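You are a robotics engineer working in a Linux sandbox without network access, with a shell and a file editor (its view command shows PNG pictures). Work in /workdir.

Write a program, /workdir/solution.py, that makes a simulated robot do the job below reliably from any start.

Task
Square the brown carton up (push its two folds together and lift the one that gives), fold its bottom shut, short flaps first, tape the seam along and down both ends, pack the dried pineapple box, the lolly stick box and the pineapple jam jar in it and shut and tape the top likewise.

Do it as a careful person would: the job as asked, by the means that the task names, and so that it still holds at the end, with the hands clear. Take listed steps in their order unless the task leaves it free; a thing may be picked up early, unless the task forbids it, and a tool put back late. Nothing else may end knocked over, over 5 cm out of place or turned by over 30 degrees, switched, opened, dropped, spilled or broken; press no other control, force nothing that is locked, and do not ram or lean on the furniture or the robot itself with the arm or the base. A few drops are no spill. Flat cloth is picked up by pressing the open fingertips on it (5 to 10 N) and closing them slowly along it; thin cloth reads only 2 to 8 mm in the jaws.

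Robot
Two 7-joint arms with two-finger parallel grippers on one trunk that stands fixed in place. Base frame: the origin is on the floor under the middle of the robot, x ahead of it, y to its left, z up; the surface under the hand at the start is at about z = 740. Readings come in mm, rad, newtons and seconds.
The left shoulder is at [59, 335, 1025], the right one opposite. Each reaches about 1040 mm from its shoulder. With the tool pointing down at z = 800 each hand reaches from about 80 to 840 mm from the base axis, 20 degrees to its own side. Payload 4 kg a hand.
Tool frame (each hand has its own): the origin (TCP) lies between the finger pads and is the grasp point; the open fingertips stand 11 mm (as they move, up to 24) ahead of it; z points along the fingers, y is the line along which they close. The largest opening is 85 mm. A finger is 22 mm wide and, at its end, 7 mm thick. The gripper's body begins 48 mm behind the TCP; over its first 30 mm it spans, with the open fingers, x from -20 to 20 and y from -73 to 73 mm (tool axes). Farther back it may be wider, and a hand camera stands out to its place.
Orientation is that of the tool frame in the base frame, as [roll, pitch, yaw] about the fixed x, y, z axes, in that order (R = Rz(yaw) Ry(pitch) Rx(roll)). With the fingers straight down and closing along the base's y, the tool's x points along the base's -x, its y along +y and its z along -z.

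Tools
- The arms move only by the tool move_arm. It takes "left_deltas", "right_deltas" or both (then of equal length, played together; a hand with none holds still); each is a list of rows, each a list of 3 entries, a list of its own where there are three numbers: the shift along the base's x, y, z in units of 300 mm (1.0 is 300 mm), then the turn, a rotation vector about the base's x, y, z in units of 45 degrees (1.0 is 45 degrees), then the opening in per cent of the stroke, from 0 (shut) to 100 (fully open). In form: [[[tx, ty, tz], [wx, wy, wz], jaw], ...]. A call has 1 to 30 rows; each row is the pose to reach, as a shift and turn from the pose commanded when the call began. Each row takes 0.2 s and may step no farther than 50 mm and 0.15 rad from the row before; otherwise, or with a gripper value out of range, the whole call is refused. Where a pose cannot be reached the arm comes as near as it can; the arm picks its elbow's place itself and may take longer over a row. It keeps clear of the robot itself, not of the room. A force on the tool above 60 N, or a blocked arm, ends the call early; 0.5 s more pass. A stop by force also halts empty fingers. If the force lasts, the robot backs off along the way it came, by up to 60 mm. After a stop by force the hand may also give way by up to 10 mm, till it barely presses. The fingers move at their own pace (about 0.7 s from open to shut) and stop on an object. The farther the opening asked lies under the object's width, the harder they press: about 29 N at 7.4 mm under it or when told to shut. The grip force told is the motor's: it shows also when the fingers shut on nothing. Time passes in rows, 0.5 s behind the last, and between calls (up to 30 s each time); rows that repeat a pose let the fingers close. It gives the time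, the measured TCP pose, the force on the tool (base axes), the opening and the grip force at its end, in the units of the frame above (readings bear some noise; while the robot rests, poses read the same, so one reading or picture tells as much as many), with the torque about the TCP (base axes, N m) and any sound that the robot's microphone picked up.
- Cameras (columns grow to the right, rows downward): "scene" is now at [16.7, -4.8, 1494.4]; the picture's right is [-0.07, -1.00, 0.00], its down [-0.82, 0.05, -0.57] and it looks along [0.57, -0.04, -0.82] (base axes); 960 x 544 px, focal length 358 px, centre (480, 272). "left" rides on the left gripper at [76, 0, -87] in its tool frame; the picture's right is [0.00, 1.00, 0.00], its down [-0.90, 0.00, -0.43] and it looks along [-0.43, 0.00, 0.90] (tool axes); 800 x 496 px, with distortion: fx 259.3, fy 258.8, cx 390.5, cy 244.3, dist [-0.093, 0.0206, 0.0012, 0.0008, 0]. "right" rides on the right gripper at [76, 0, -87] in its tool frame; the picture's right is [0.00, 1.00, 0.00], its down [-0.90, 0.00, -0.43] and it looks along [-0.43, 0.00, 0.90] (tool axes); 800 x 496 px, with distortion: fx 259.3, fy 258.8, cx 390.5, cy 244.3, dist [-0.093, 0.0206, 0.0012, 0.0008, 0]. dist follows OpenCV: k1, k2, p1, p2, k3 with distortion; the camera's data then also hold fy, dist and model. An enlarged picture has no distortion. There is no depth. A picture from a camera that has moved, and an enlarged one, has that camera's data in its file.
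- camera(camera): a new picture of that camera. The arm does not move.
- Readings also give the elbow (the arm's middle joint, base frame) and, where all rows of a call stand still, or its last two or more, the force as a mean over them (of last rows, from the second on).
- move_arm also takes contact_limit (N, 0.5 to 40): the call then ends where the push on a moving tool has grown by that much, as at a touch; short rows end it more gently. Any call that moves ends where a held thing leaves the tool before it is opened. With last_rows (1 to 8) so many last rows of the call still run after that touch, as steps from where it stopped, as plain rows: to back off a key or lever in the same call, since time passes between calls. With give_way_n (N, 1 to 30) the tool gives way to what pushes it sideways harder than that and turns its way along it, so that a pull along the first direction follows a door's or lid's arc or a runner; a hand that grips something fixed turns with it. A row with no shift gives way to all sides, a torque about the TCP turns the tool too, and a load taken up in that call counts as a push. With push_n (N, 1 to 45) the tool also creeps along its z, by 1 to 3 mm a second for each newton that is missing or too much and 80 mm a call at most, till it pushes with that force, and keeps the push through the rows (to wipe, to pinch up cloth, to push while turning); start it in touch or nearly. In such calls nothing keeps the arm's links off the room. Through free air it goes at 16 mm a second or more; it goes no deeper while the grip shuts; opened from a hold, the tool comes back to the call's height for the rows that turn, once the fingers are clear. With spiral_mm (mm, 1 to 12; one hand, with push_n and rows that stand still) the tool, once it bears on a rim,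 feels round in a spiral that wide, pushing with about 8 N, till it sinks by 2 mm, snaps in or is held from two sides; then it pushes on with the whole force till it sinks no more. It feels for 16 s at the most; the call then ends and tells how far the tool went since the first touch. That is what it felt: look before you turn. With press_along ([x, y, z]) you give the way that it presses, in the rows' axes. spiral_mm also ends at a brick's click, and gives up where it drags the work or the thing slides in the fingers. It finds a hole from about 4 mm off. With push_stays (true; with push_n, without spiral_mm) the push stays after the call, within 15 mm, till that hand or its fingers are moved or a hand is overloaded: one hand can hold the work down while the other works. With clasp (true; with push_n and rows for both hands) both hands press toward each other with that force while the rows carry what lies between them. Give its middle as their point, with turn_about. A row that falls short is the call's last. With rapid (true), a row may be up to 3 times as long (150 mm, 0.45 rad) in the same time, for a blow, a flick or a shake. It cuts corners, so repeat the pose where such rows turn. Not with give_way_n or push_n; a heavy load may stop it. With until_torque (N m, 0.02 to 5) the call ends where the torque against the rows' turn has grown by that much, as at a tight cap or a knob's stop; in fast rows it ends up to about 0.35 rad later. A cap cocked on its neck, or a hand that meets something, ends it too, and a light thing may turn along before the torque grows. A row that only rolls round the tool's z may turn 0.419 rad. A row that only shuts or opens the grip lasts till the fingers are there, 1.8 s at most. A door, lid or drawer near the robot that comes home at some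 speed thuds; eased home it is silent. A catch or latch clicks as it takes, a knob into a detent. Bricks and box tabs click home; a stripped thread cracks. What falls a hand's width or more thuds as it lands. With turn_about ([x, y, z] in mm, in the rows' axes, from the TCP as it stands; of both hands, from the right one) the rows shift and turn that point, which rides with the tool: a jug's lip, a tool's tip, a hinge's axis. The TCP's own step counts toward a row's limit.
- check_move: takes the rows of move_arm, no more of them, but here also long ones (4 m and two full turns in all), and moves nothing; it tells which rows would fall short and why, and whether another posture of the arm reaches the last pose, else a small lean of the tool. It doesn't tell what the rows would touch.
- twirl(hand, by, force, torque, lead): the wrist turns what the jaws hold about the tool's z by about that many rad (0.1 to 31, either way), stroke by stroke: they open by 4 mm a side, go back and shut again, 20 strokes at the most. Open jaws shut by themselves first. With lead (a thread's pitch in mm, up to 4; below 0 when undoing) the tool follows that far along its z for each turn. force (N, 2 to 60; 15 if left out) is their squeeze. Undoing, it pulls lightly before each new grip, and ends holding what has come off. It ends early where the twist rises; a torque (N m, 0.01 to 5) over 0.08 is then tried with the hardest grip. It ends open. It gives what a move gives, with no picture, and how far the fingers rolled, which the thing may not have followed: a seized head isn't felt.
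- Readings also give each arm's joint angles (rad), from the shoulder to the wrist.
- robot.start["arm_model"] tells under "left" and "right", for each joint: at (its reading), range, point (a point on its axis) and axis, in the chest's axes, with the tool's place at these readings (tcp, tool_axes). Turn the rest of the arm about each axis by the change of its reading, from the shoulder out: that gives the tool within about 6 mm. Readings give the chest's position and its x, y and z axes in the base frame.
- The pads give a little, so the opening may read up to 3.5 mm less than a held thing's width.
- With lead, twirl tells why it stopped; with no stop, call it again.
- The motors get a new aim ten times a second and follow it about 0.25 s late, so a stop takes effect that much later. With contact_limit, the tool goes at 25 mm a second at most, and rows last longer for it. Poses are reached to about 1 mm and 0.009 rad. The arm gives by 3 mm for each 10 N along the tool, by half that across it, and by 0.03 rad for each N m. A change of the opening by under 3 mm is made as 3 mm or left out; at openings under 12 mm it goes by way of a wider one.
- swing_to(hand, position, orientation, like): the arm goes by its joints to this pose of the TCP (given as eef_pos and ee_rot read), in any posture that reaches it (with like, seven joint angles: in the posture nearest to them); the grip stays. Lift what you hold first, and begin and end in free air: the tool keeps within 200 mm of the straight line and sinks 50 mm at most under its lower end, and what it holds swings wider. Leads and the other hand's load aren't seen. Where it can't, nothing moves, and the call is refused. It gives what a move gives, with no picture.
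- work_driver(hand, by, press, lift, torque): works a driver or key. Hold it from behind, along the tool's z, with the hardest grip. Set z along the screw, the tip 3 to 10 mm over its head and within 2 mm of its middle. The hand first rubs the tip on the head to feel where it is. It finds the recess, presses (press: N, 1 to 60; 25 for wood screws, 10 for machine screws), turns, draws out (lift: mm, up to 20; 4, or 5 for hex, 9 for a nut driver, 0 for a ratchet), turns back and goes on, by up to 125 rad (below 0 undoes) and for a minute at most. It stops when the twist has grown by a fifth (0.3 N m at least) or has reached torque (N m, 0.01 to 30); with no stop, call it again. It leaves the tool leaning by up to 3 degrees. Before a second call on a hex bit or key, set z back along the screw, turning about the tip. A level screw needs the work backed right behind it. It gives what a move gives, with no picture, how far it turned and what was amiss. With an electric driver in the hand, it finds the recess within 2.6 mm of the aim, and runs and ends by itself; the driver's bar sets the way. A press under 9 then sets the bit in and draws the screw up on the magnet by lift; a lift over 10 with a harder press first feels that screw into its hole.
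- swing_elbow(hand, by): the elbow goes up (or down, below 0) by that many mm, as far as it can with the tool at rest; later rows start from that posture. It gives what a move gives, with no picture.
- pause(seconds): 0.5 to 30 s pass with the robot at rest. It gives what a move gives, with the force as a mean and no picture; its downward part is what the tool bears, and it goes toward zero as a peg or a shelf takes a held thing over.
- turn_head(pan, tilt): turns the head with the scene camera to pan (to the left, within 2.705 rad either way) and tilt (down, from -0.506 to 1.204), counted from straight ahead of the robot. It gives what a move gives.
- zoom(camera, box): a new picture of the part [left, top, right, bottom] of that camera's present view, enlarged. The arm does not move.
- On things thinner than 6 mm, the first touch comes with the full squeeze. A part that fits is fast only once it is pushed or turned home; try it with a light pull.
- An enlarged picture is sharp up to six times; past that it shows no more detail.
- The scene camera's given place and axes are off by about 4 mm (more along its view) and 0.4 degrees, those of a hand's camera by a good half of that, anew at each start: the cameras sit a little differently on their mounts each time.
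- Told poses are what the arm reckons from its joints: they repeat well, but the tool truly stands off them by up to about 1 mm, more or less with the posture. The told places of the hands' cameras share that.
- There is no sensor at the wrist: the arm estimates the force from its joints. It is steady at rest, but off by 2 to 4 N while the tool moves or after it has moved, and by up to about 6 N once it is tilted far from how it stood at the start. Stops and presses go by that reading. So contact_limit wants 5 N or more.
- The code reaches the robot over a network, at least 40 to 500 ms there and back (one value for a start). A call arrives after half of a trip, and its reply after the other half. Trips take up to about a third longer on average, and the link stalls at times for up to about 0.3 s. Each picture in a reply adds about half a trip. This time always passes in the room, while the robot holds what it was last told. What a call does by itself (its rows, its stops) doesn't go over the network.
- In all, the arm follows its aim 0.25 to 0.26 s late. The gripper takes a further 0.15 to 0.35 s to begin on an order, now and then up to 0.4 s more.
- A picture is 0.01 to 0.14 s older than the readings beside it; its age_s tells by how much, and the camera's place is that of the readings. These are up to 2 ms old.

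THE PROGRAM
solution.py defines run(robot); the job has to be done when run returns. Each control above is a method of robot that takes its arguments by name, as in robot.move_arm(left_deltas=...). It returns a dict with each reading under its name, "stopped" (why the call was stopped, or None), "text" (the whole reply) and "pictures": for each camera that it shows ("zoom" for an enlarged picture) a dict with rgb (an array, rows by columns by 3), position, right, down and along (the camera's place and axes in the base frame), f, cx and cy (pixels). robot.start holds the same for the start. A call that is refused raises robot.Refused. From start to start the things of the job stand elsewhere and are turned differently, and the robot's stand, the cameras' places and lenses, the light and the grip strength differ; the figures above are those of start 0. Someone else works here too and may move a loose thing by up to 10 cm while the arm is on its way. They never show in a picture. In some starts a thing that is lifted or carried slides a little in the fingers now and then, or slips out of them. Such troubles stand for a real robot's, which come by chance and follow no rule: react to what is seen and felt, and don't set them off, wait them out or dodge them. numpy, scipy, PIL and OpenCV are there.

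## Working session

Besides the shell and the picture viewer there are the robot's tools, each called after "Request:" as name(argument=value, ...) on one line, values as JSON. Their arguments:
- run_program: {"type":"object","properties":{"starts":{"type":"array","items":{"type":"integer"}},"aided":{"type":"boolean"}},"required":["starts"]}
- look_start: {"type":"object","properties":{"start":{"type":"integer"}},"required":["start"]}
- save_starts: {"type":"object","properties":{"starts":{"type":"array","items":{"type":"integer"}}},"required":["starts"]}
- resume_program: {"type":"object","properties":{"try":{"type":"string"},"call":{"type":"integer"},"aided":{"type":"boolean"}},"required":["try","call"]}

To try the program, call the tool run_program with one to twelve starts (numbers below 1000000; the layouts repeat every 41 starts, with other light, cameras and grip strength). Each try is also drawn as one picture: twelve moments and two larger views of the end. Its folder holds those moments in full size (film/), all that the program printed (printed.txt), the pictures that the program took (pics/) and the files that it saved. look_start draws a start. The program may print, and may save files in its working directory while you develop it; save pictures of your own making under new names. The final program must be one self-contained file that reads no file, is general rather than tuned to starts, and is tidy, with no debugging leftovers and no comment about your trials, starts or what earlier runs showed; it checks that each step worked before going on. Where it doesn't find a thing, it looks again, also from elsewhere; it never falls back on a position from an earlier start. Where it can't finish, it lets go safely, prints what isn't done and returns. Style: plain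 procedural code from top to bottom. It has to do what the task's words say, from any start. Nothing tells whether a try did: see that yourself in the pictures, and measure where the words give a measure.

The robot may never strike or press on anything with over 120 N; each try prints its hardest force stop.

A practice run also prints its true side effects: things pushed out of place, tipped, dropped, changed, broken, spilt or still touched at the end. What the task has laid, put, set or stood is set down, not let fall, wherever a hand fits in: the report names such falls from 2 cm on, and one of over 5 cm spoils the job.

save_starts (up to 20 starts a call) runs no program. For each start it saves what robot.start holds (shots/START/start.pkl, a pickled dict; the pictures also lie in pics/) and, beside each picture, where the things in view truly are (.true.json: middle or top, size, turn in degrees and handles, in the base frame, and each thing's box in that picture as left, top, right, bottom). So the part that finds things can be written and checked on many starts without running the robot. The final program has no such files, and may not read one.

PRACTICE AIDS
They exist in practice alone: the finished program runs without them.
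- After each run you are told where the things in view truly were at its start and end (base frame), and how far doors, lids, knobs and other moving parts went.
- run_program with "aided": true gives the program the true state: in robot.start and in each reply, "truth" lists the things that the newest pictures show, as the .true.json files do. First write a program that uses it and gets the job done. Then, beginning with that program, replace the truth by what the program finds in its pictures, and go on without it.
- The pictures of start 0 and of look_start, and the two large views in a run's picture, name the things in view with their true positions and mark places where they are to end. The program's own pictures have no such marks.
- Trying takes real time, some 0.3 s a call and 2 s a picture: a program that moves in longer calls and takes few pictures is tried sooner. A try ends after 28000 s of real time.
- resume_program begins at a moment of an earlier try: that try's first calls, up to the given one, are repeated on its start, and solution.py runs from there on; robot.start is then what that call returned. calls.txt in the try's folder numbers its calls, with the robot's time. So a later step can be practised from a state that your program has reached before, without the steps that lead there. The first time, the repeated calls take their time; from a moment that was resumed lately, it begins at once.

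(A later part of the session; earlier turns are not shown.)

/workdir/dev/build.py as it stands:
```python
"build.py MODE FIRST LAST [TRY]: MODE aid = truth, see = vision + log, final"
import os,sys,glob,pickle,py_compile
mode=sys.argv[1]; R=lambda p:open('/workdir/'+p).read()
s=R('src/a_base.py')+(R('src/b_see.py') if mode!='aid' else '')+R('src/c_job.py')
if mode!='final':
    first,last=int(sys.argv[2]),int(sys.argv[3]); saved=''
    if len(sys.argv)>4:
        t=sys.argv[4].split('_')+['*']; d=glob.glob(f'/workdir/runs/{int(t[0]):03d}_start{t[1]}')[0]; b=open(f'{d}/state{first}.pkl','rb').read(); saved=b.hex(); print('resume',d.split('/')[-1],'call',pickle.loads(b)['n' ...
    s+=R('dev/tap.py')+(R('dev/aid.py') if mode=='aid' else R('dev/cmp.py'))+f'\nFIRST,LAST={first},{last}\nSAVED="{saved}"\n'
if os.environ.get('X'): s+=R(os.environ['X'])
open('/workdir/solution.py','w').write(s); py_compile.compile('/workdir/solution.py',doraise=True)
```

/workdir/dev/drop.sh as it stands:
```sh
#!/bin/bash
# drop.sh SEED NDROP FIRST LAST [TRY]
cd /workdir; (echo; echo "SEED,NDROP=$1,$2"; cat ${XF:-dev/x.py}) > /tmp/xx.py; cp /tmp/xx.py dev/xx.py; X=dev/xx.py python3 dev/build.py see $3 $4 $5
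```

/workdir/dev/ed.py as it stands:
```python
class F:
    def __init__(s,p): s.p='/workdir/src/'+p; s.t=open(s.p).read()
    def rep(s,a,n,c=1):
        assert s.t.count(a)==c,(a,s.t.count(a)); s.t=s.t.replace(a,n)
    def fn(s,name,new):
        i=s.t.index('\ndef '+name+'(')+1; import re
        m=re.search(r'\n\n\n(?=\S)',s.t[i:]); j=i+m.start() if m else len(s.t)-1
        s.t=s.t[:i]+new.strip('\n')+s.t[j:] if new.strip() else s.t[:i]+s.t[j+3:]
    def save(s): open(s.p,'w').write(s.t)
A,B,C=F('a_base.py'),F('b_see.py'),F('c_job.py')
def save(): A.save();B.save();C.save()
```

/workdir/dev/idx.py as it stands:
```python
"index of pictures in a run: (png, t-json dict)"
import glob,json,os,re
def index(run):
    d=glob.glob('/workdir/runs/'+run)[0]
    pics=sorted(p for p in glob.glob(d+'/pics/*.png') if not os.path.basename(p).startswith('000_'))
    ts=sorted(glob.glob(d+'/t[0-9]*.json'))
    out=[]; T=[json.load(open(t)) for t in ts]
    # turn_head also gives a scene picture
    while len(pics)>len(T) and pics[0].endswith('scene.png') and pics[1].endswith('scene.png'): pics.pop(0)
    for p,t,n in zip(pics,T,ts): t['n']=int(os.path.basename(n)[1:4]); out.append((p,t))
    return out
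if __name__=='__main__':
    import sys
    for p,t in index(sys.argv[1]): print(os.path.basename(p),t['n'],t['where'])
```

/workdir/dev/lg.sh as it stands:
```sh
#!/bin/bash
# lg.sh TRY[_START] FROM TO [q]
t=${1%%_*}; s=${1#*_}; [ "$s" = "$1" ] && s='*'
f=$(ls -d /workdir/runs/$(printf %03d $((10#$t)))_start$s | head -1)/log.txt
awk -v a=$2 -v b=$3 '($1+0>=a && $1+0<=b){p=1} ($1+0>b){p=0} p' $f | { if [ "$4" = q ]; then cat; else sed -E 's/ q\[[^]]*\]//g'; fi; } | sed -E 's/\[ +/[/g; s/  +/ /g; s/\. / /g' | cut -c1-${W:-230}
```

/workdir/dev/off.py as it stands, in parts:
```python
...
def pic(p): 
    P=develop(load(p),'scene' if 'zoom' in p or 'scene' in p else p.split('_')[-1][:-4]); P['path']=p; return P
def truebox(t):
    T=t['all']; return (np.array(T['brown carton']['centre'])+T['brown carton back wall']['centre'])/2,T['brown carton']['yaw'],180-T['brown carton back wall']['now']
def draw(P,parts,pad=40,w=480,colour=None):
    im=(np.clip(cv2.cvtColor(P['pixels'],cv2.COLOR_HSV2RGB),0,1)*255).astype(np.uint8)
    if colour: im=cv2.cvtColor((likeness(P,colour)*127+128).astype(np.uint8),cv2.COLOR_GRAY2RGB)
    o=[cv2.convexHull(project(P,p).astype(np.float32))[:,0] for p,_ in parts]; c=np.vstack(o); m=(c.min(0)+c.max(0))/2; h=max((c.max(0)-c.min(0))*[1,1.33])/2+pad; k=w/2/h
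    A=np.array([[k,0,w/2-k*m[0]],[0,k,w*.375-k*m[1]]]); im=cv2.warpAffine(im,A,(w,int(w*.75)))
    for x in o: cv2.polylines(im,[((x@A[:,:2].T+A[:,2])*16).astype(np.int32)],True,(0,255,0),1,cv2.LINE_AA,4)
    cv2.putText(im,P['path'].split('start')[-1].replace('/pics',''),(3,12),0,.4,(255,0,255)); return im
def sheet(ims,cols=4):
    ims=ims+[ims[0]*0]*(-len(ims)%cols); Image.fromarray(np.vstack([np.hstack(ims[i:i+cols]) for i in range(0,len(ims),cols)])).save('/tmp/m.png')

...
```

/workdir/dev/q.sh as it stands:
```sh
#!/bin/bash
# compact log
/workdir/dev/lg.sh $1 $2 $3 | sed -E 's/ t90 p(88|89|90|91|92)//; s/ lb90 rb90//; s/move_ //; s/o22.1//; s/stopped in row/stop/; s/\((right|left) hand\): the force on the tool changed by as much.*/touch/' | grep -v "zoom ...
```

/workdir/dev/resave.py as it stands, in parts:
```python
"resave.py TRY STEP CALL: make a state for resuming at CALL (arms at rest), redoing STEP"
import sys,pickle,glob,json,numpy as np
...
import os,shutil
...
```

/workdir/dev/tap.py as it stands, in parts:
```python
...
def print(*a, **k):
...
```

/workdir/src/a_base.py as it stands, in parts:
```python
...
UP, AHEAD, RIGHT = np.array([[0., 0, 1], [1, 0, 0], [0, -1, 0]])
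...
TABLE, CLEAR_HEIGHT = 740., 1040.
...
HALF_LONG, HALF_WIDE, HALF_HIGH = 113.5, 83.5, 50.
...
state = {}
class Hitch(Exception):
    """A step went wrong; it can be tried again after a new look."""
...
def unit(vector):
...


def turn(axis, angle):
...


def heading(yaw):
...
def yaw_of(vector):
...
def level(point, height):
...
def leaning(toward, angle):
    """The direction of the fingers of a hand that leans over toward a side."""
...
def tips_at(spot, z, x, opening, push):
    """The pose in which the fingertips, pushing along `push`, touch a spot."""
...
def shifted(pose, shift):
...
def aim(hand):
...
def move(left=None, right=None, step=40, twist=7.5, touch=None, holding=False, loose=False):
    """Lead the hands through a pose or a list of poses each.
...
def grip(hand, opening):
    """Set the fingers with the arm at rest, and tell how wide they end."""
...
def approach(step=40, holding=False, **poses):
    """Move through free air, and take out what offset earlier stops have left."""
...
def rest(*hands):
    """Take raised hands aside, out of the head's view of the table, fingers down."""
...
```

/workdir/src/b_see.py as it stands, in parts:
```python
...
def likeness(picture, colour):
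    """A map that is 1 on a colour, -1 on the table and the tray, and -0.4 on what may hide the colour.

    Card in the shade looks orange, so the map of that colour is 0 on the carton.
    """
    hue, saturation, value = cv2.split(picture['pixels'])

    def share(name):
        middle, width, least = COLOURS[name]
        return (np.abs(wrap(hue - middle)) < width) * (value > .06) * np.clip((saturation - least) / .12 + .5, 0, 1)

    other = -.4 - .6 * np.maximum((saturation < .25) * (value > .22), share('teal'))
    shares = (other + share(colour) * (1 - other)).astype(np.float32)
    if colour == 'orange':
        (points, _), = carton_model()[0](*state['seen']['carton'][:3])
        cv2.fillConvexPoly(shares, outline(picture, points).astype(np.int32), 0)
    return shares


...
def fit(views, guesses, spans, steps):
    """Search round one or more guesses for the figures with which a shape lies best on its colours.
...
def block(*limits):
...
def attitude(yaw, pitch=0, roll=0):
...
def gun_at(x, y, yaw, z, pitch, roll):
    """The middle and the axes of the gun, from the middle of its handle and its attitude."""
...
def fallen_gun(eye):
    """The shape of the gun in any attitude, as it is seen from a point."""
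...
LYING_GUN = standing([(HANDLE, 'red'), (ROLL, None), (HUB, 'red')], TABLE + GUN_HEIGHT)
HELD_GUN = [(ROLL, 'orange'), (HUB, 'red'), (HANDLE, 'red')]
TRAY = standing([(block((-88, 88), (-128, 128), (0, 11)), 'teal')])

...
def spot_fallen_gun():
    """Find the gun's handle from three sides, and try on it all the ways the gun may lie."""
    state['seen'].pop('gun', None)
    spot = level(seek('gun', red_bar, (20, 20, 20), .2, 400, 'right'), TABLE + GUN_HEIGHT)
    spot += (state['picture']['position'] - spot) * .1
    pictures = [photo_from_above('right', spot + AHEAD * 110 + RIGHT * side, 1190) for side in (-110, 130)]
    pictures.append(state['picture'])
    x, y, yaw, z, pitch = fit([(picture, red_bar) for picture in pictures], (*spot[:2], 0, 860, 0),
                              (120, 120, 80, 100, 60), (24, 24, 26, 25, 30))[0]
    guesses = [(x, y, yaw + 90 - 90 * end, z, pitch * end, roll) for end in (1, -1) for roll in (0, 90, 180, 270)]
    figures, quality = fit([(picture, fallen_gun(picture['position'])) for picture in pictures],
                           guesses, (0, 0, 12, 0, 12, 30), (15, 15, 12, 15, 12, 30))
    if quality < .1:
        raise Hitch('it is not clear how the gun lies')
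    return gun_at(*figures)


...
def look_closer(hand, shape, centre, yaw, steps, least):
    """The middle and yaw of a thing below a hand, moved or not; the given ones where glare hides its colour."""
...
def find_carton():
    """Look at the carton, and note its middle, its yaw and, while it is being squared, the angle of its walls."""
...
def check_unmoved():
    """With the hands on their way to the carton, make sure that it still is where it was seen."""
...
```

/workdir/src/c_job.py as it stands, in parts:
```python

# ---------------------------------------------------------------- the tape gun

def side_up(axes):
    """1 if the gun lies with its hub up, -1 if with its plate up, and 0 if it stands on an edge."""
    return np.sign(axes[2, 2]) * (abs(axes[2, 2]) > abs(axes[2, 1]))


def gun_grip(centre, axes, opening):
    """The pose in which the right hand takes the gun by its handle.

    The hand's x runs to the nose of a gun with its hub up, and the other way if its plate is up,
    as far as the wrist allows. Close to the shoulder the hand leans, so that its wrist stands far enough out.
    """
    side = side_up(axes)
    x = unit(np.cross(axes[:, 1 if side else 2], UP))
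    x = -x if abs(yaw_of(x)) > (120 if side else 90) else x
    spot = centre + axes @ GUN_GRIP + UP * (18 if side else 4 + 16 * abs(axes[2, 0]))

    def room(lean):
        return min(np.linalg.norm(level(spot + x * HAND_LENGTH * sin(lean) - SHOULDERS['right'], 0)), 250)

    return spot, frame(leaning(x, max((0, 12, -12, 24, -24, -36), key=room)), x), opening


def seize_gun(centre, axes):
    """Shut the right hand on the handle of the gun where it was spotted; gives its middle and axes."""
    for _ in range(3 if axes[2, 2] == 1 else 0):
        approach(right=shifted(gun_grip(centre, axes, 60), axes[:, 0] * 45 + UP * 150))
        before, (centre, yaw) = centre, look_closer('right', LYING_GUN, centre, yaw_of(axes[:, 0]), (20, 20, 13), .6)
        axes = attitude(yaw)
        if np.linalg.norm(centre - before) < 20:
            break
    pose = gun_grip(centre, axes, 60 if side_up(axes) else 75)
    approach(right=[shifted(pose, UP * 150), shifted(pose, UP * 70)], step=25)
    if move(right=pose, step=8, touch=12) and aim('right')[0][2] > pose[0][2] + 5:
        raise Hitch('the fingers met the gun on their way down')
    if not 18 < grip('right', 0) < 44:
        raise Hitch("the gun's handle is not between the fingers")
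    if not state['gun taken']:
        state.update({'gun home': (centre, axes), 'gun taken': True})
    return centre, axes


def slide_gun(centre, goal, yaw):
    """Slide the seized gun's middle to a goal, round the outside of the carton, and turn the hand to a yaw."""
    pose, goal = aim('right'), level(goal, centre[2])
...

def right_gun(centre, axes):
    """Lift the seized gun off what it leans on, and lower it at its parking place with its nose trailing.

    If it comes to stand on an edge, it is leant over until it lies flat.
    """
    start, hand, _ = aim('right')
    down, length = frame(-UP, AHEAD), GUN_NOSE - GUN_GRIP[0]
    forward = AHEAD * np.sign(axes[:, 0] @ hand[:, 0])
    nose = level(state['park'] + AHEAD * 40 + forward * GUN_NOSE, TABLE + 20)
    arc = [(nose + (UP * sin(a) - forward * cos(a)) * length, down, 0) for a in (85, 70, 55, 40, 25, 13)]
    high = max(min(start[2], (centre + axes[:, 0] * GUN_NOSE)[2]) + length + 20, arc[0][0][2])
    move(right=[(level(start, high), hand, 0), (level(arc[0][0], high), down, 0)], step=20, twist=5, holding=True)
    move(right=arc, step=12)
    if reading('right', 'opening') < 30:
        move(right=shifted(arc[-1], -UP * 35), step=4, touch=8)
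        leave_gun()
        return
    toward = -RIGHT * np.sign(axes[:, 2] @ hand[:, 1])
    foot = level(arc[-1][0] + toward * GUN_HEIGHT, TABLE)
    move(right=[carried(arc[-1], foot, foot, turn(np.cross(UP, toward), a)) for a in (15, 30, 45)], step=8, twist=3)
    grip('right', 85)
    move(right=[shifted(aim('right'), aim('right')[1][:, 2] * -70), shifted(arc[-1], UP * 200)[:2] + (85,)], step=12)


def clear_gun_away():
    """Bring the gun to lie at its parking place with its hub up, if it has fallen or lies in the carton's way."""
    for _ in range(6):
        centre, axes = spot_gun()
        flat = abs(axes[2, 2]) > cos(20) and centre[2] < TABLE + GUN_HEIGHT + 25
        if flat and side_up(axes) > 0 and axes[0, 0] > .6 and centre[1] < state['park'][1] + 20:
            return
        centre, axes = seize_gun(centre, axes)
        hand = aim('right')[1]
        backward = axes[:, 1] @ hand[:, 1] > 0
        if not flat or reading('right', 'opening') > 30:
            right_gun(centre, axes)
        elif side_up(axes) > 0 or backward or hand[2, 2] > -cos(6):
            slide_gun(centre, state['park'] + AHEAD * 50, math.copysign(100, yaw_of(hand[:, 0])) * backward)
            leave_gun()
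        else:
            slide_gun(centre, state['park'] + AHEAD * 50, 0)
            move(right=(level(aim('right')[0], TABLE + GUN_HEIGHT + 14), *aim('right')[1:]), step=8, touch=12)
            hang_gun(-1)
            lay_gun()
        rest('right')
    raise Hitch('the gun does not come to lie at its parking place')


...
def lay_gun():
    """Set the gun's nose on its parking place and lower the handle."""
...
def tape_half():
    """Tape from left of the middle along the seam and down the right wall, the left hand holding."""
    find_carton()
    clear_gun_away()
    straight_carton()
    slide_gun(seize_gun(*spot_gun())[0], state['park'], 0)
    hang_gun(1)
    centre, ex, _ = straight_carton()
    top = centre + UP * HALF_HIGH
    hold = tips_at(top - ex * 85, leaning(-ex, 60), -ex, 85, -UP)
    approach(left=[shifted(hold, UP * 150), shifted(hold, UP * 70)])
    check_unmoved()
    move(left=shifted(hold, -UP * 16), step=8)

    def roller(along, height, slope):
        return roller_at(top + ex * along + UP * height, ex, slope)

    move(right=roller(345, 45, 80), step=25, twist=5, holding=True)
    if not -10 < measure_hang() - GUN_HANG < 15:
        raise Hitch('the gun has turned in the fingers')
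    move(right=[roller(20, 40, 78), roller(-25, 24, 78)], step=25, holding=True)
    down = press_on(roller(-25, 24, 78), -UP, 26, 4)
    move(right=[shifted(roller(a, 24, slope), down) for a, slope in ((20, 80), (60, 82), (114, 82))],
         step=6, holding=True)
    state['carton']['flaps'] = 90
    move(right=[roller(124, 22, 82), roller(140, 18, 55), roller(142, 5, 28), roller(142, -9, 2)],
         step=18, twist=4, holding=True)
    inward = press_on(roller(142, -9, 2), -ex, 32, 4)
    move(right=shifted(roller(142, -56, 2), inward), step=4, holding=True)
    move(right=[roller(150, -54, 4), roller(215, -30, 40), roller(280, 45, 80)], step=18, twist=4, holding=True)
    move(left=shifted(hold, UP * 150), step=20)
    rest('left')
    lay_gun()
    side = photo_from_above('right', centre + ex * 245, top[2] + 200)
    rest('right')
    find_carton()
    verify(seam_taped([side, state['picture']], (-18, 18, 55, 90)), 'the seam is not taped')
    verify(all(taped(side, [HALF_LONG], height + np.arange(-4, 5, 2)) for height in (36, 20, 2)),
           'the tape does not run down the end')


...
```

```bash
cd /workdir && dev/q.sh 059 305 1130 'DROP|!!|RECOV|seize_gun:.*/[1-9]|right_gun' | sed -E 's/ C\[[^]]*\] y-?[0-9]+//; s/While trying to recover: //; s/seize_gun:[0-9]+/seize/; s/right_gun/rg/' | cut -c1-130 | head -120
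```

```text
315 t749 seize G[311 -442 769] y-26 t0 |r [209 -412 788] F[1 0 0] /24
338 t795 seize G[500 -598 769] y1 t0 |r [395 -616 787] F[1 1 0] /24
344 DROP hang_gun [513.7 -616 1021.7] 0.0
!! 344 dropped on purpose
349 RECOVERED bb90 fb90
358 t827 seize G[427 -729 769] y-13 t0 |r [321 -724 788] F[0 2 0] /24
378 DROP tape_half [434.8 -527.1 1118.5] 0.0
!! 378 dropped on purpose
390 t899 seize G[252 -458 769] y-35 t0 |r [156 -412 788] F[0 -1 0] /24
396 RECOVERED bb90 fb90
405 t928 seize G[500 -598 769] y0 t0 |r [394 -616 787] F[0 2 0] /23
432 DROP lay_gun [453.2 -517.5 1213.2] 0.0
!! 432 dropped on purpose
!! 449 stop 14 (right hand): the force on the tool passed its limit at 62 N (the readings are from after the stop)
466 t1081 seize G[544 -342 789] y-107 t90 |r [579 -238 882] F[1 2 6] o76.4/3 stop 14 (right hand): the force on the tool passed it
!! 466 stop 14 (right hand): the force on the tool passed its limit at 60 N (the readings are from after the stop)
483 t1121 seize G[544 -342 789] y-107 t90 |r [577 -240 879] F[3 -5 56] o85.1/24
!! 484 stop 1 (right hand): the force on the tool passed its limit at 73 N (the readings are from after the stop)
!! 501 stop 14 (right hand): the force on the tool passed its limit at 60 N (the readings are from after the stop)
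519 t1206 seize G[544 -342 789] y-107 t90 |r [577 -240 875] F[4 -4 50] o83.3/19
!! 520 stop 1 (right hand): the force on the tool passed its limit at 76 N (the readings are from after the stop)
537 t1246 seize G[544 -342 789] y-107 t90 |r [577 -239 874] F[3 -5 49] o83.3/20
!! 538 stop 1 (right hand): the force on the tool passed its limit at 87 N (the readings are from after the stop)
557 t1292 seize G[544 -342 789] y-107 t90 |r [574 -240 777] F[0 2 3] o34.0/24
558 t1298 rg:763 G[391 -522 922] y-161 t90 |r [413 -515 1049] F[2 2 -4] o34.0/24
559 t1300 rg:763 G[339 -600 923] y-179 t90 |r [363 -599 1049] F[2 2 -3] o34.0/24
560 t1307 rg:764 G[467 -599 807] y-180 t90 |r [578 -599 847] F[1 0 2] o34.0/23
561 t1308 rg:764 G[477 -599 800] y-180 t90 |r [589 -599 819] F[2 -1 3] o34.0/23
562 t1313 rg:771 G[476 -550 799] y177 t45 |r [587 -536 814] F[-2 0 -5] o34.0/24
563 t1315 rg:772 G[472 -529 769] y165 t0 |r [588 -537 814] F[1 0 -2] o85.1/0
564 t1320 rg:773 G[472 -529 769] y165 t0 |r [588 -600 1017] F[1 0 0] o85.1/0
573 t1337 seize G[472 -529 769] y165 t0 |r [577 -538 788] F[1 1 2] /24
586 t1367 seize G[498 -600 769] y80 t0 |r [497 -708 787] F[2 1 -1] /24
591 RECOVERED bb90 bt-3 fb90 ft4
610 t1411 seize G[503 -598 769] y0 t0 |r [397 -615 787] F[1 0 0] /24
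634 DROP tape_half [423.1 -531.5 1185.9] 0.0
!! 634 dropped on purpose
651 t1518 seize G[408 -428 827] y-63 t90 |r [382 -377 933] F[2 0 -1] o34.0/24
652 t1523 rg:763 G[669 -601 903] y-1 t90 |r [618 -600 1012] F[0 0 -6] o34.0/24
653 t1529 rg:764 G[494 -601 798] y0 t90 |r [392 -601 818] F[-1 0 2] o34.0/23
654 t1533 rg:771 G[494 -649 798] y-5 t45 |r [392 -664 814] F[0 -1 -3] o34.0/24
655 t1535 rg:772 G[496 -665 769] y-18 t0 |r [393 -664 814] F[1 -2 -2] o85.1/0
656 t1540 rg:773 G[496 -665 769] y-18 t0 |r [392 -601 1016] F[1 2 -1] o85.1/0
660 RECOVERED bb90 fb90 ft4
669 t1558 seize G[496 -665 769] y-17 t0 |r [389 -650 787] F[-1 -1 3] /23
693 DROP tape_half [424.8 -573.6 1116.6] 0.0
!! 693 dropped on purpose
710 t1669 seize G[463 -382 827] y-75 t90 |r [449 -327 933] F[1 0 -1] o34.0/24
711 t1675 rg:763 G[670 -599 903] y0 t90 |r [619 -599 1014] F[0 2 -4] o34.0/23
712 t1682 rg:764 G[496 -600 799] y0 t90 |r [394 -600 820] F[-1 2 3] o34.0/24
713 t1686 rg:771 G[495 -646 799] y-4 t45 |r [393 -663 816] F[0 0 -3] o34.0/24
714 t1687 rg:772 G[498 -662 769] y-15 t0 |r [394 -663 816] F[1 -2 -2] o85.1/0
715 t1692 rg:773 G[498 -662 769] y-15 t0 |r [393 -600 1018] F[1 0 0] o85.1/0
719 RECOVERED bb90 fb90 ft3
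728 t1712 seize G[498 -661 769] y-15 t0 |r [390 -651 788] F[0 1 2] /24
734 DROP hang_gun [454.2 -616 952 ] 0.0
!! 734 dropped on purpose
739 RECOVERED bb90 fb90 ft3
748 t1745 seize G[467 -643 769] y10 t0 |r [366 -679 787] F[2 -1 0] /24
755 DROP hang_gun [513.7 -616 1060 ] 0.0
!! 755 dropped on purpose
764 t1778 seize G[449 -585 789] y-18 t90 |r [350 -552 787] F[2 3 -1] o35.6/24
765 t1784 rg:763 G[669 -599 926] y0 t90 |r [618 -599 1042] F[1 1 -4] o34.0/24
766 t1791 rg:764 G[506 -599 802] y0 t90 |r [400 -599 838] F[-1 1 4] o34.0/24
767 t1792 rg:764 G[499 -600 798] y0 t90 |r [393 -599 818] F[-2 0 2] o34.0/24
768 t1796 rg:771 G[500 -552 799] y5 t134 |r [394 -537 815] F[0 1 0] o34.0/24
769 t1798 rg:772 G[499 -516 767] y21 t176 |r [394 -537 815] F[0 2 0] o84.9/0
770 t1803 rg:773 G[499 -516 767] y21 t176 |r [394 -599 1016] F[2 1 -1] o84.9/0
!! 781 it is not clear how the gun lies
796 t1865 seize G[499 -517 767] y20 t176 |r [394 -537 779] F[1 1 0] /24
815 t1919 seize G[500 -599 767] y99 t176 |r [500 -704 780] F[1 -1 0] /24
829 RECOVERED bb90 fb90 ft3
838 t1971 seize G[436 -598 769] y1 t0 |r [330 -616 788] F[0 0 0] /24
844 DROP hang_gun [513.7 -616 996.2] 0.0
!! 844 dropped on purpose
860 t2022 seize G[403 -533 767] y13 t176 |r [299 -538 783] F[0 1 3] /24
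879 t2075 seize G[501 -601 767] y100 t176 |r [501 -706 781] F[2 1 -1] /24
893 RECOVERED bb90 fb90 ft3
902 t2127 seize G[437 -596 769] y0 t0 |r [332 -614 788] F[-1 1 -1] /24
922 DROP tape_half [426.7 -390.5 1196.4] 0.0
!! 922 dropped on purpose
938 t2217 seize G[616 -590 767] y-133 t176 |r [700 -525 779] F[1 1 -2] /24
952 RECOVERED bb90 fb90 ft4
961 t2266 seize G[438 -596 769] y0 t0 |r [332 -613 788] F[0 1 0] /24
985 DROP tape_half [438.2 -560.7 1119.5] 0.0
!! 985 dropped on purpose
1002 t2371 seize G[393 -365 827] y-62 t90 |r [365 -313 935] F[1 1 1] o34.0/24
1003 t2377 rg:763 G[669 -600 901] y-1 t91 |r [617 -600 1013] F[0 1 -6] o34.0/24
1004 t2384 rg:764 G[497 -599 799] y0 t90 |r [392 -600 819] F[2 -1 2] o34.0/23
1005 t2388 rg:771 G[496 -645 799] y-4 t45 |r [392 -662 816] F[-1 2 -1] o34.0/24
1006 t2389 rg:772 G[488 -668 769] y-17 t0 |r [392 -662 816] F[0 -1 -1] o85.1/0
1007 t2394 rg:773 G[488 -668 769] y-17 t0 |r [392 -599 1018] F[1 0 0] o85.1/0
1011 RECOVERED bb90 fb90 ft4
1030 t2433 seize G[487 -668 769] y-16 t0 |r [381 -655 787] F[-1 1 1] /24
1050 DROP tape_half [424 -321.2 1206.9] 23.2
!! 1050 dropped on purpose
1068 RECOVERED bb90 bt-3 fb90 ft5
1077 t2529 seize G[431 -598 769] y0 t0 |r [325 -615 788] F[1 -1 0] /24
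1097 DROP tape_half [425.4 -352.7 1207.3] 0.0
!! 1097 dropped on purpose
1113 t2613 seize G[584 -573 767] y-179 t176 |r [687 -590 779] F[1 1 0] /24
1127 RECOVERED bb90 bt-3 fb90 ft5
!! 1127 == end 1127 2647.0 bb90 bt-3 fb90 ft5
```

```bash
cd /workdir && dev/q.sh 059 771 797 'FIT.*fallen' | cut -c1-150; cat > /tmp/e.py <<'EOF'
exec(open('/workdir/dev/ed.py').read())
B.rep('''TRAY = standing''','''HAND = np.vstack([block((-11, 11), (-48, 0, 48), [15]), block((-20, 20), (-73, 0, 73), (-35, -90)),
                  block((-55, 100), (-20, 20), [-84])])
TRAY = standing''')
C.rep('''# ---------------------------------------------------------------- the tape gun

''','''# ---------------------------------------------------------------- the tape gun

def hold_carton():
    """Press the left fingertips on the left end of the carton's top, one on each long flap."""
    ex = heading(state['carton']['yaw'])
    pose = tips_at(state['carton']['centre'] + UP * HALF_HIGH - ex * 85, leaning(-ex, 60), -ex, 85, -UP)
    approach(left=[shifted(pose, UP * 150), shifted(pose, UP * 70)])
    check_unmoved()
    move(left=shifted(pose, -UP * 16), step=8)


def release_carton():
    move(left=shifted(aim('left'), UP * 165), step=20)
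    rest('left')


def make_room(pose):
    """Drag the carton away if the right hand would meet it in a pose; tells whether it had to."""
    carton = state['carton']
    points = (pose[0] + HAND @ pose[1].T - carton['centre']) @ turn(UP, carton['yaw'])
    inside = (np.abs(points[:, :2]) < [HALF_LONG + 6, HALF_WIDE + 6]).all(1) & (points[:, 2] < HALF_HIGH - 10)
    if not (carton['shut'] and inside.any()):
        return False
    rest('right')
    hold_carton()
    move(left=shifted(aim('left'), unit(level(carton['centre'] - pose[0], 0)) * 70), step=6)
    release_carton()
    find_carton()
    return True


''')
C.fn('seize_gun','''
def seize_gun(centre, axes):
    """Shut the right hand on the handle of the gun where it was spotted; gives its middle and axes."""
    beside = centre[1] > state['carton']['centre'][1] - 260
    for _ in range(3 if axes[2, 2] == 1 else 0):
        approach(right=shifted(gun_grip(centre, axes, 60), axes[:, 0] * 45 + UP * (250 if beside else 150)))
        before, (centre, yaw) = centre, look_closer('right', LYING_GUN, centre, yaw_of(axes[:, 0]), (20, 20, 13), .6)
        axes = attitude(yaw)
        if np.linalg.norm(centre - before) < 20:
            break
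    pose = gun_grip(centre, axes, 60 if side_up(axes) else 75)
    above = shifted(pose, UP * 70)
    approach(right=(level(pose[0], CLEAR_HEIGHT), *pose[1:]) if beside else [shifted(pose, UP * 150), above], step=25)
    if move(right=pose, step=8, touch=12) and aim('right')[0][2] > pose[0][2] + 5:
        raise Hitch('the hand met something on its way down to the gun')
    if not 18 < grip('right', 0) < 44:
        raise Hitch("the gun's handle is not between the fingers")
    if not state['gun taken']:
        state.update({'gun home': (centre, axes), 'gun taken': True})
    return centre, axes
''')
C.rep('''            return
        centre, axes = seize_gun(centre, axes)
''','''            return
        if make_room(gun_grip(centre, axes, 75)):
            continue
        centre, axes = seize_gun(centre, axes)
''')
C.rep('''    hold = tips_at(top - ex * 85, leaning(-ex, 60), -ex, 85, -UP)
    approach(left=[shifted(hold, UP * 150), shifted(hold, UP * 70)])
    check_unmoved()
    move(left=shifted(hold, -UP * 16), step=8)
''','''    hold_carton()
''')
C.rep('''    move(left=shifted(hold, UP * 150), step=20)
    rest('left')
    lay_gun()''','''    release_carton()
    lay_gun()''')
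save()
EOF
python3 /tmp/e.py; grep -n "^449\|^448\|^44[0-7]" runs/059_start101/log.txt | grep -v FIT | cut -c1-120 | tail -8; grep -n "^43[3-6]" runs/059_start101/log.txt | cut -c1-120; sed -n '1,3p' runs/059_start101/calls.txt | cut -c1-200
```

```text
776 FIT spot_fallen_gun anywhere [405.2 -526.7 -161.1] q0.98 err[-93.8 -10.7 -2.1]
777 FIT spot_gun spot_fallen_gun [403.4 -526.8 -161.8] q1.00 err[-95.6 -10.8 -2.8]
781 FIT spot_gun spot_fallen_gun [402 -533.1 21 762.1 3.9] q0.81 err[-4 -0.1 -0 1.1 3.9]
781 FIT spot_gun spot_fallen_gun [409.4 -530.3 19.9 762.1 3.2 179 ] q0.06 err[3.4 2.7 -1.1 1.1 3.2 3 ]
788 FIT spot_fallen_gun anywhere [404.4 -526.3 -161.2] q0.99 err[-94.6 -10.3 -2.2]
789 FIT spot_gun spot_fallen_gun [403.3 -526.1 -160.6] q1.00 err[-95.7 -10.1 -1.6]
793 FIT spot_gun spot_fallen_gun [403 -532.7 20.8 762.2 3.8] q0.81 err[-3 0.3 -0.2 1.2 3.8]
793 FIT spot_gun spot_fallen_gun [409.6 -530.6 19.9 762 3.1 179.1] q0.12 err[3.6 2.4 -1.1 1 3.1 3.1]
146:442 t1015 move_ seek:527 C[ 431.  -128.5  869. ] y107 t90 p88 bb90 fb90 lb90 rb90 |r [575 -300 1103] F[0 0 -1] o84.9
148:444 t1018 move_ rest:273 C[ 431.  -128.5  869. ] y107 t90 p88 bb90 fb90 lb90 rb90 |r [440 -447 1104] F[2 2 -2] o84.9
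149:445 t1021 move_ spot_fallen_gun:550 G[ 544 -342  789] y-107 t90 C[ 431.  -128.5  869. ] y107 t90 p88 |r [622 -160 11
150:447 t1024 move_ spot_fallen_gun:550 G[ 544 -342  789] y-107 t90 C[ 431.  -128.5  869. ] y107 t90 p88 |r [639 -395 11
153:449 t1040 move_ seize_gun:726 G[ 544 -342  789] y-107 t90 C[ 430.5 -124.5  869. ] y108 t90 p88 |r [580 -241 881] F[2
137:433 t1004 move_ let_go:1247 C[ 429.5 -149.5  869. ] y107 t90 p88 bb90 fb90 lb90 rb90 |r [453 -516 1214] F[0 0 -2] o0
138:434 t1005 move_ rest:273 C[ 431.  -128.5  869. ] y107 t90 p88 bb90 fb90 lb90 rb90 |l [439 446 1103] F[2 -1 -2] o85.1
139:435 t1008 swing take_posture:246 C[ 431.  -128.5  869. ] y107 t90 p88 bb90 fb90 lb90 rb90 |r [440 -446 1103] F[0 1 -
140:436 FIT <lambda> find_carton [ 431.3 -127.4  -72.7] q0.97 err[0.3 1.1 0.3]
1 3.1 s swing_to
2 6.3 s swing_to
3 9.5 s swing_to
```

```bash
cd /workdir && cat > /tmp/e.py <<'EOF'
exec(open('/workdir/dev/ed.py').read())
B.rep('''    x, y, yaw, z, pitch = fit([(picture, red_bar) for picture in pictures], (*spot[:2], 0, 860, 0),
                              (120, 120, 80, 100, 60), (24, 24, 26, 25, 30))[0]
''','''    (x, y, yaw, z, pitch), quality = fit([(picture, red_bar) for picture in pictures], (*spot[:2], 0, 860, 0),
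                                         (120, 120, 80, 100, 60), (24, 24, 26, 25, 30))
    if quality < .3:
        raise Hitch('it is not clear how the gun lies')
''')
B.rep('''    figures, quality = fit([(picture, fallen_gun(picture['position'])) for picture in pictures],
                           guesses, (0, 0, 12, 0, 12, 30), (15, 15, 12, 15, 12, 30))
    if quality < .1:
        raise Hitch('it is not clear how the gun lies')
    return gun_at(*figures)
''','''    views = [(picture, fallen_gun(picture['position'])) for picture in pictures]
    return gun_at(*fit(views, guesses, (0, 0, 12, 0, 12, 30), (15, 15, 12, 15, 12, 30))[0])
''')
save()
EOF
python3 /tmp/e.py; python3 dev/resave.py 059_101 7 435; dev/drop.sh 2 12 7 7 059_101; sed -n '435p' runs/059_start101/calls.txt
```

```text
resume 059_start101 call 435
435 1007.7 s swing_to
```

Request:
resume_program(try="059_start101", call=435, aided=true)

```text
start 101: the program ran to its end; ended at 1561 s after 254 calls; force stops 0; side effects: order gun on the floor; picture: runs/060_start101/film.png
truly, at the start (base frame, mm): brown carton middle [406.0, -38.0, 742.0], turned -105.0 degrees; dried pineapple box middle [376.0, 261.0, 764.0], turned 9.0 degrees; brown carton inside top [366.0, -27.0, 823.0], turned -105.0 degrees; lolly stick box middle [389.0, 177.0, 759.0], turned 9.0 degrees; pineapple jam jar middle [364.0, 340.0, 774.0], turned 9.0 degrees; brown carton back top flap middle [450.0, -216.0, 751.0], turned to 0.0 degrees (shut 90.0, open 0.0); brown carton front top flap middle [492.0, -61.0, 742.0], turned to 0.0 degrees (shut 90.0, open 0.0); brown carton left top flap middle [496.0, -31.0, 748.0], turned to 0.0 degrees (shut 90.0, open 0.0); brown carton back wall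 middle [364.0, -192.0, 751.0], turned to 178.0 degrees (shut 90.0, open 0.0); brown carton left wall middle [414.0, -9.0, 748.0], turned to 2.0 degrees (shut 90.0, open 0.0); carton leaflet middle [760.0, -52.0, 873.0], turned -98.0 degrees; brown carton back bottom flap middle [279.0, -169.0, 751.0], turned to 0.0 degrees (shut 90.0, open 0.0); teal goods tray middle [377.0, 256.0, 745.0], turned 9.0 degrees; brown carton front bottom flap middle [321.0, -15.0, 742.0], turned to 0.0 degrees (shut 90.0, open 0.0); brown carton left bottom flap middle [332.0, 13.0, 748.0], turned to 0.0 degrees (shut 90.0, open 0.0); red tape gun middle [440.0, -447.0, 769.0], turned 17.0 degrees
truly, at the end (base frame, mm): brown carton middle [511.0, -158.0, 869.0], turned 99.0 degrees; dried pineapple box middle [376.0, 261.0, 764.0], turned 9.0 degrees; brown carton inside top [431.0, -172.0, 911.0], turned 99.0 degrees; lolly stick box middle [389.0, 177.0, 759.0], turned 9.0 degrees; pineapple jam jar middle [364.0, 340.0, 774.0], turned 9.0 degrees; brown carton left bottom flap middle [443.0, -239.0, 913.0], turned to 90.0 degrees (shut 90.0, open 0.0); brown carton left wall middle [448.0, -279.0, 869.0], turned to 88.0 degrees (shut 90.0, open 0.0); brown carton back bottom flap middle [389.0, -173.0, 917.0], turned to 90.3 degrees (shut 90.0, open 0.0); brown carton front bottom flap middle [471.0, -165.0, 917.0], turned to 90.3 degrees (shut 90.0, open 0.0); brown carton left top flap middle [448.0, -279.0, 784.0], turned to -0.1 degrees (shut 90.0, open 0.0); brown carton back wall middle [349.0, -179.0, 869.0], turned to 92.0 degrees (shut 90.0, open 0.0); brown carton right bottom flap middle [417.0, -99.0, 913.0], turned to 90.0 degrees (shut 90.0, open 0.0); teal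 goods tray middle [377.0, 256.0, 745.0], turned 9.0 degrees; brown carton back top flap middle [351.0, -179.0, 780.0], turned to 2.5 degrees (shut 90.0, open 0.0); brown carton front top flap middle [511.0, -158.0, 780.0], turned to 0.5 degrees (shut 90.0, open 0.0)
truly, parts that move: brown carton back top flap turns from 90 (shut) to 0 (open) degrees: 0 at the start, -0.7 to 15 on the way, 2.5 at the end; brown carton front top flap turns from 90 (shut) to 0 (open) degrees: 0 at the start, -4.1 to 1.8 on the way, 0.5 at the end; brown carton left top flap turns from 90 (shut) to 0 (open) degrees: 0 at the start, -0.1 to 0 on the way, -0.1 at the end; brown carton back wall turns from 90 (shut) to 0 (open) degrees: 178 at the start, 92 to 178 on the way, 92 at the end; brown carton left wall turns from 90 (shut) to 0 (open) degrees: 2 at the start, 2 to 88 on the way, 88 at the end; brown carton back bottom flap turns from 90 (shut) to 0 (open) degrees: 0 at the start, 0 to 90.3 on the way, 90.3 at the end; brown carton front bottom flap turns from 90 (shut) to 0 (open) degrees: 0 at the start, 0 to 90.3 on the way, 90.3 at the end; brown carton left bottom flap turns from 90 (shut) to 0 (open) degrees: 0 at the start, 0 to 90 on the way, 90 at the end
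While trying to recover: stopped in row 13 (right hand): the held thing left the tool
While trying to recover: the gun is not to be found
While trying to recover: the gun is not to be found
While trying to recover: the gun is not to be found
While trying to recover: the gun is not to be found
While trying to recover: the gun is not to be found
While trying to recover: the gun is not to be found
While trying to recover: the gun is not to be found
GAVE UP 7 688 C[ 430.  -168.5  869. ] y99 t90 p88 bb90 fb90 lb90 rb90
```

```bash
cd /workdir && dev/q.sh 060 435 640 'DROP|!!|RECOV|seize_gun:.*/[1-9]|right_gun|make_room|slide|leave' | sed -E 's/While trying to recover: //; s/seize_gun:[0-9]+/seize/; s/right_gun/rg/' | cut -c1-150 | head -50
```

```text
453 t1054 make_room:719 C[398 -98 892.] y107 bb90 bt15 fb90 ft-4 |l [366 -4 930] F[9 4 30] o86.7/2 left hand out of reach, approached as far as the ar
!! 453 out of reach
473 t1110 seize G[544 -342 789] y-106 t90 C[386.5 -111 869 ] y105 |r [573 -241 777] F[0 0 1] o34.0/24
474 t1117 rg:795 G[382 -523 927] y-163 t90 C[386.5 -111 869 ] y105 |r [412 -515 1051] F[1 0 -3] o34.0/24
475 t1119 rg:795 G[331 -600 927] y180 t90 C[386.5 -111 869 ] y105 |r [362 -600 1051] F[2 2 -5] o34.0/24
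476 t1126 rg:796 G[468 -599 807] y-180 t90 C[386.5 -111 869 ] y105 |r [577 -600 848] F[2 1 2] o34.0/24
477 t1127 rg:796 G[478 -599 800] y-180 t90 C[386.5 -111 869 ] y105 |r [588 -599 819] F[2 2 3] o34.0/24
478 t1131 rg:803 G[478 -551 799] y177 t46 C[386.5 -111 869 ] y105 |r [588 -538 814] F[0 0 -4] o34.0/24
479 t1133 rg:804 G[484 -524 769] y165 t0 C[386.5 -111 869 ] y105 |r [588 -537 815] F[0 0 -1] o84.9/0
480 t1138 rg:805 G[484 -524 769] y165 t0 C[386.5 -111 869 ] y105 |r [587 -600 1017] F[0 2 -2] o84.9/0
487 t1152 seize G[484 -524 769] y165 t0 C[386.5 -111 869 ] y105 |r [590 -535 786] F[0 2 0] /24
488 t1158 slide_gun:774 G[498 -598 769] y103 t0 C[386.5 -111 869 ] y105 |r [538 -697 786] F[1 0 -1] /24
489 t1161 slide_gun:774 G[499 -598 769] y80 t0 C[386.5 -111 869 ] y105 |r [499 -705 786] F[1 1 0] /24
490 t1162 leave_gun:779 G[499 -599 769] y80 t0 C[386.5 -111 869 ] y105 |r [498 -706 786] F[1 0 0] o60.7/0
491 t1164 leave_gun:781 G[499 -599 769] y80 t0 C[386.5 -111 869 ] y105 |r [498 -706 986] F[1 0 -2] o60.7/0
500 t1182 seize G[500 -599 769] y81 t0 C[386.5 -111 869 ] y105 |r [499 -707 786] F[-1 1 2] /24
501 t1188 slide_gun:774 G[503 -600 769] y0 t0 C[386.5 -111 869 ] y105 |r [396 -617 786] F[-1 0 2] /24
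502 t1190 leave_gun:779 G[504 -600 769] y0 t0 C[386.5 -111 869 ] y105 |r [397 -617 786] F[0 0 1] o60.7/0
503 t1192 leave_gun:781 G[504 -600 769] y0 t0 C[386.5 -111 869 ] y105 |r [396 -616 987] F[0 1 -1] o60.7/0
505 RECOVERED C[386.5 -111 869 ] y105 bb90 bt3 fb90
524 t1229 seize G[504 -599 769] y0 t0 C[428 -199.5 869 ] y91 |r [398 -617 786] F[2 2 0] /23
525 t1231 slide_gun:774 G[451 -598 769] y0 t0 C[428 -199.5 869 ] y91 |r [345 -615 786] F[2 0 1] /24
551 t1313 leave_gun:779 G[435 -599 769] y0 t0 C[428.5 -200 869 ] y91 |r [325 -616 786] F[1 1 0] o60.7/0
552 t1315 leave_gun:781 G[435 -599 769] y0 t0 C[428.5 -200 869 ] y91 |r [325 -616 986] F[0 0 -1] o60.7/0
NO DROP
560 RECOVERED C[428.5 -200 869 ] y91 bb90 bt3 fb90
569 t1335 seize G[435 -599 769] y0 t0 C[428.5 -200 869 ] y91 |r [329 -617 788] F[0 0 -2] /24
570 t1337 slide_gun:774 G[452 -599 769] y0 t0 C[428.5 -200 869 ] y91 |r [346 -616 788] F[1 2 0] /24
596 DROP lay_gun [470.8 -554.5 1189.2] 0.0
!! 596 dropped on purpose
613 t1454 seize G[573 -473 767] y-56 t176 C[430 -168.5 869 ] y99 |r [534 -386 772] F[1 0 2] /23
614 t1461 slide_gun:774 G[612 -776 765] y-55 t179 C[430 -168.5 869 ] y99 |r [569 -684 773] F[-3 -13 0] o30.8/24
615 t1465 slide_gun:774 C[430 -168.5 869 ] y99 bb90 fb90 |r [603 -619 771] F[0 1 -1] o0.0/16 heard: thud, thud stop 13 (right hand): the held thing le
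!! 615 stop 13 (right hand): the held thing left the tool
!! 626 the gun is not to be found
!! 636 the gun is not to be found
```

```bash
cd /workdir && dev/q.sh 060 597 613 'FIT.*gun' | cut -c1-150; cat > /tmp/t4.py <<'EOF'
exec(open('/workdir/dev/off.py').read())
run=sys.argv[1]; ns=eval(sys.argv[2]); fig=eval(sys.argv[3])
I=index(run); ims=[]
for p,t in I[-60:]:
    if t['n'] in ns:
        c,y,a=truebox(t); state.update(carton=dict(roll=90,shut=1,flaps=90,angle=90,centre=c),seen={'carton':np.array([c[0],c[1],y,90])},held={})
        P=pic(p); sh=fallen_gun(P['position'])(*fig); print(p,t['n'],t['where'])
        ims+=[draw(P,sh,w=380,pad=100),draw(P,sh,w=380,colour='orange',pad=100),draw(P,sh,w=380,colour='red',pad=100)]
sheet(ims,3)
EOF
ls runs/060_start101/pics | head -5;  ls runs/060_start101/pics/*.png | wc -l; ls runs/060_start101/t*.json | wc -l
```

```text
601 FIT clear_gun_away spot_gun [504.5 -509.8 -47.3] q-0.52 err[-52.5 -24.8 18.7]
602 FIT spot_gun anywhere [482 -322.6 -245.4] q0.18 err[-75 162.4 0.6]
603 FIT clear_gun_away spot_gun [481.9 -322.4 -245.3] q0.18 err[-76.1 162.6 0.7]
604 FIT spot_fallen_gun anywhere [537.6 -399.5 -65.9] q0.85 err[-20.4 84.5 0.1]
605 FIT spot_gun spot_fallen_gun [535.6 -400.1 -65.1] q0.87 err[-22.4 83.9 0.9]
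609 FIT spot_gun spot_fallen_gun [535.1 -389.4 -66.6 761.3 3.9] q0.53 err[-2.9 1.6 -0.6 0.3 3.9]
609 FIT spot_gun spot_fallen_gun [524.8 -371.1 122.6 756.6 9.4 190.3] q0.05 err[-13.2 19.9 8.6 -4.4 9.4 15.3]
492_zoom.json
492_zoom.png
493_zoom.json
493_zoom.png
494_scene.json
103
103
```

```bash
cd /workdir && sed -i 's/I\[-60:\]/I/' /tmp/t4.py && python3 /tmp/t4.py 060_start101 "(605,607,609)" "(524.8,-371.1,122.6,756.6,9.4,190.3)"
```

```text
/workdir/runs/060_start101/pics/666_zoom.png 605 ['spot_fallen_gun:550', 'seek:534']
/workdir/runs/060_start101/pics/668_right.png 607 ['spot_gun:568', 'spot_fallen_gun:552']
/workdir/runs/060_start101/pics/670_right.png 609 ['spot_gun:568', 'spot_fallen_gun:552']
```

View /tmp/m.png

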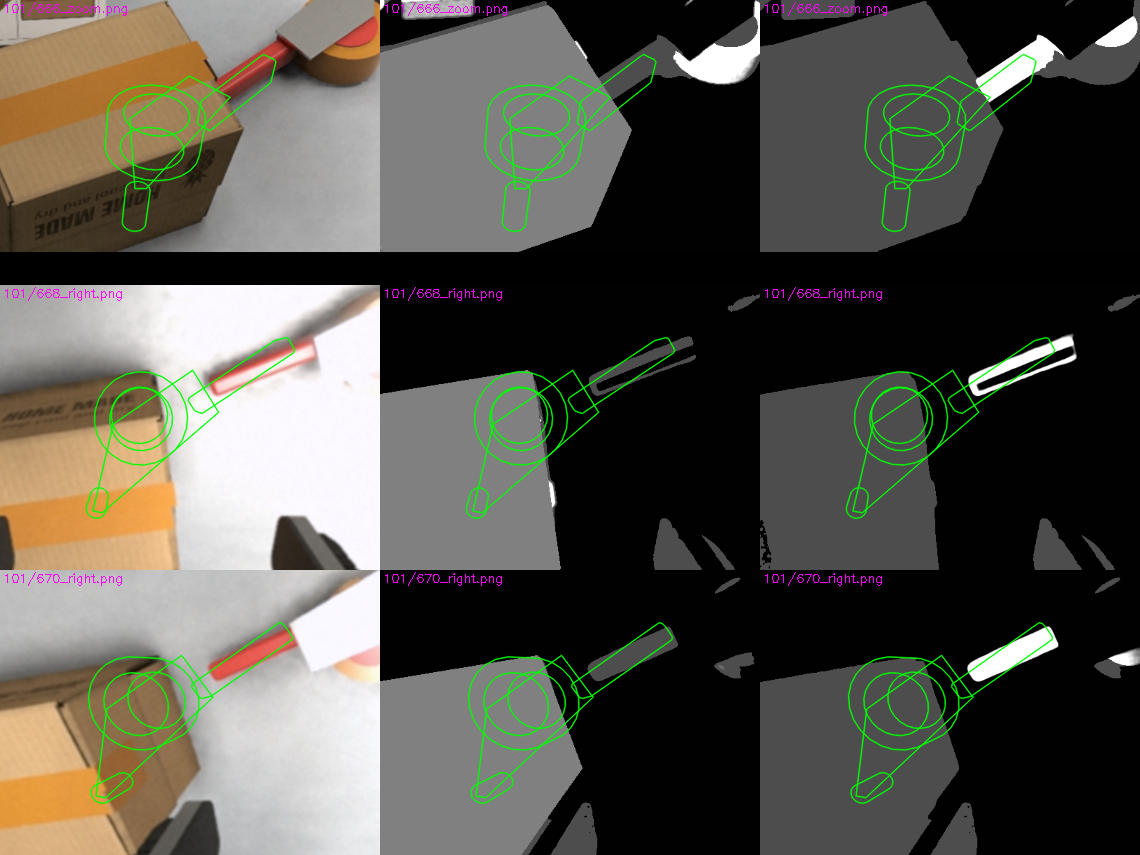

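```bash
cd /workdir && cat > /tmp/e.py <<'EOF'
exec(open('/workdir/dev/ed.py').read())
B.rep('''    """A map that is 1 on a colour, -1 on the table and the tray, and -0.4 on what may hide the colour.
''','''    """A map that is 1 on a colour, -1 on the table and the tray, -0.4 on what may hide the colour, -0.1 in glare.
''')
B.rep('''share('teal'))
''','''share('teal'))
    other[value > .94] = -.1
''')
C.rep("* 70), step=6)","* 65), step=6, loose=True)")
save()
EOF
python3 /tmp/e.py; cat > /tmp/t5.py <<'EOF'
exec(open('/workdir/dev/off.py').read())
import glob
def test(run):
    I=index(run); last=None
    for i,(p,t) in enumerate(I):
        if 'right' in p[-10:] and 'spot_fallen_gun' in t['where'][-1] and 'right' in I[i-1][0][-10:] and 'spot_fallen_gun' in I[i-1][1]['where'][-1]:
            g=t['all']['red tape gun']; c,y,a=truebox(t)
            if last is not None and np.linalg.norm(np.array(g['centre'])-last)<12: continue
            last=np.array(g['centre'])
            state.update(carton=dict(roll=90,shut=1,flaps=90,angle=90,centre=c),seen={'carton':np.array([c[0],c[1],y,90])},held={})
            H=[pic(I[i-1][0]),pic(p)]; Z=pic(I[i-2][0]); G=globals(); it=iter(H)
            def seek(*a): state['picture']=Z; return fit([(Z,red_bar)],(*g['handles'][0][:2],0),(200,200,90),(20,20,20))[0]
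            G['seek']=seek; G['photo_from_above']=lambda *a:next(it); Q.clear()
            try: cen,ax=spot_fallen_gun()
            except Hitch as h: print(run,t['n'],h); continue
            print(run,t['n'],g['centre'],g['yaw'],g['tilt'],'err',cen-g['centre'],'handle',cen+ax@[-94,-16,0]-g['handles'][0],'w',ax[:,2].round(2).tolist(),Q)
_f=fit; Q=[]
def fit(*a):
    r=_f(*a); Q.append(round(float(r[1]),2)); return r
for r in sys.argv[1:]: test(r)
EOF
(python3 /tmp/t5.py 059_start101 > /tmp/o1 &  python3 /tmp/t5.py 060_start101 058_start101 > /tmp/o2; wait); cat /tmp/o1 /tmp/o2
```

```text
059_start101 111 it is not clear how the gun lies
059_start101 707 [463.0, -382.0, 827.0] -75.0 90 err [-53.9 -45.5   4.5] handle [-65.2 -49.    4.5] w [0.89, 0.45, 0.01] [0.25, 0.95, 0.69]
060_start101 448 [544.0, -342.0, 789.0] -107.0 90 err [0.8 1.1 3.3] handle [0.9 0.4 1.1] w [0.96, -0.29, -0.02] [1.0, 0.98, 0.79]
060_start101 609 [559.0, -483.0, 767.0] -66.0 175 err [-1.6  4.1  5.1] handle [-1.9  5.   8.8] w [-0.13, -0.06, -0.99] [0.87, 0.69, 0.28]
058_start101 333 [380.0, -491.0, 767.0] 34.0 174 err [ 1.3 -0.6  1. ] handle [ 1.7 -1.   0.7] w [0.07, 0.01, -1.0] [0.96, 0.8, 0.43]
058_start101 357 [364.0, -480.0, 767.0] 32.0 176 err [0.6 2.  3.7] handle [0.4 1.2 3.7] w [0.06, 0.02, -1.0] [0.97, 0.85, 0.51]
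058_start101 376 [494.0, -606.0, 767.0] 99.0 176 err [-0.2 -0.   4.3] handle [-0.1 -0.4 11.4] w [0.05, -0.01, -1.0] [0.51, 0.8, 0.33]
058_start101 388 [483.0, -612.0, 767.0] 97.0 176 err [ 2.2 -1.7  4.6] handle [ 1.7 -1.9 11.8] w [0.04, -0.02, -1.0] [0.59, 0.77, 0.36]
058_start101 400 [471.0, -618.0, 767.0] 96.0 176 err [1.9 0.5 4.8] handle [ 1.2 -0.5 12.7] w [0.05, -0.03, -1.0] [0.55, 0.74, 0.36]
058_start101 412 [459.0, -622.0, 767.0] 94.0 175 err [ 2.3 -0.9  6.1] handle [ 2.  -0.7 13.9] w [0.02, -0.02, -1.0] [0.64, 0.76, 0.31]
```

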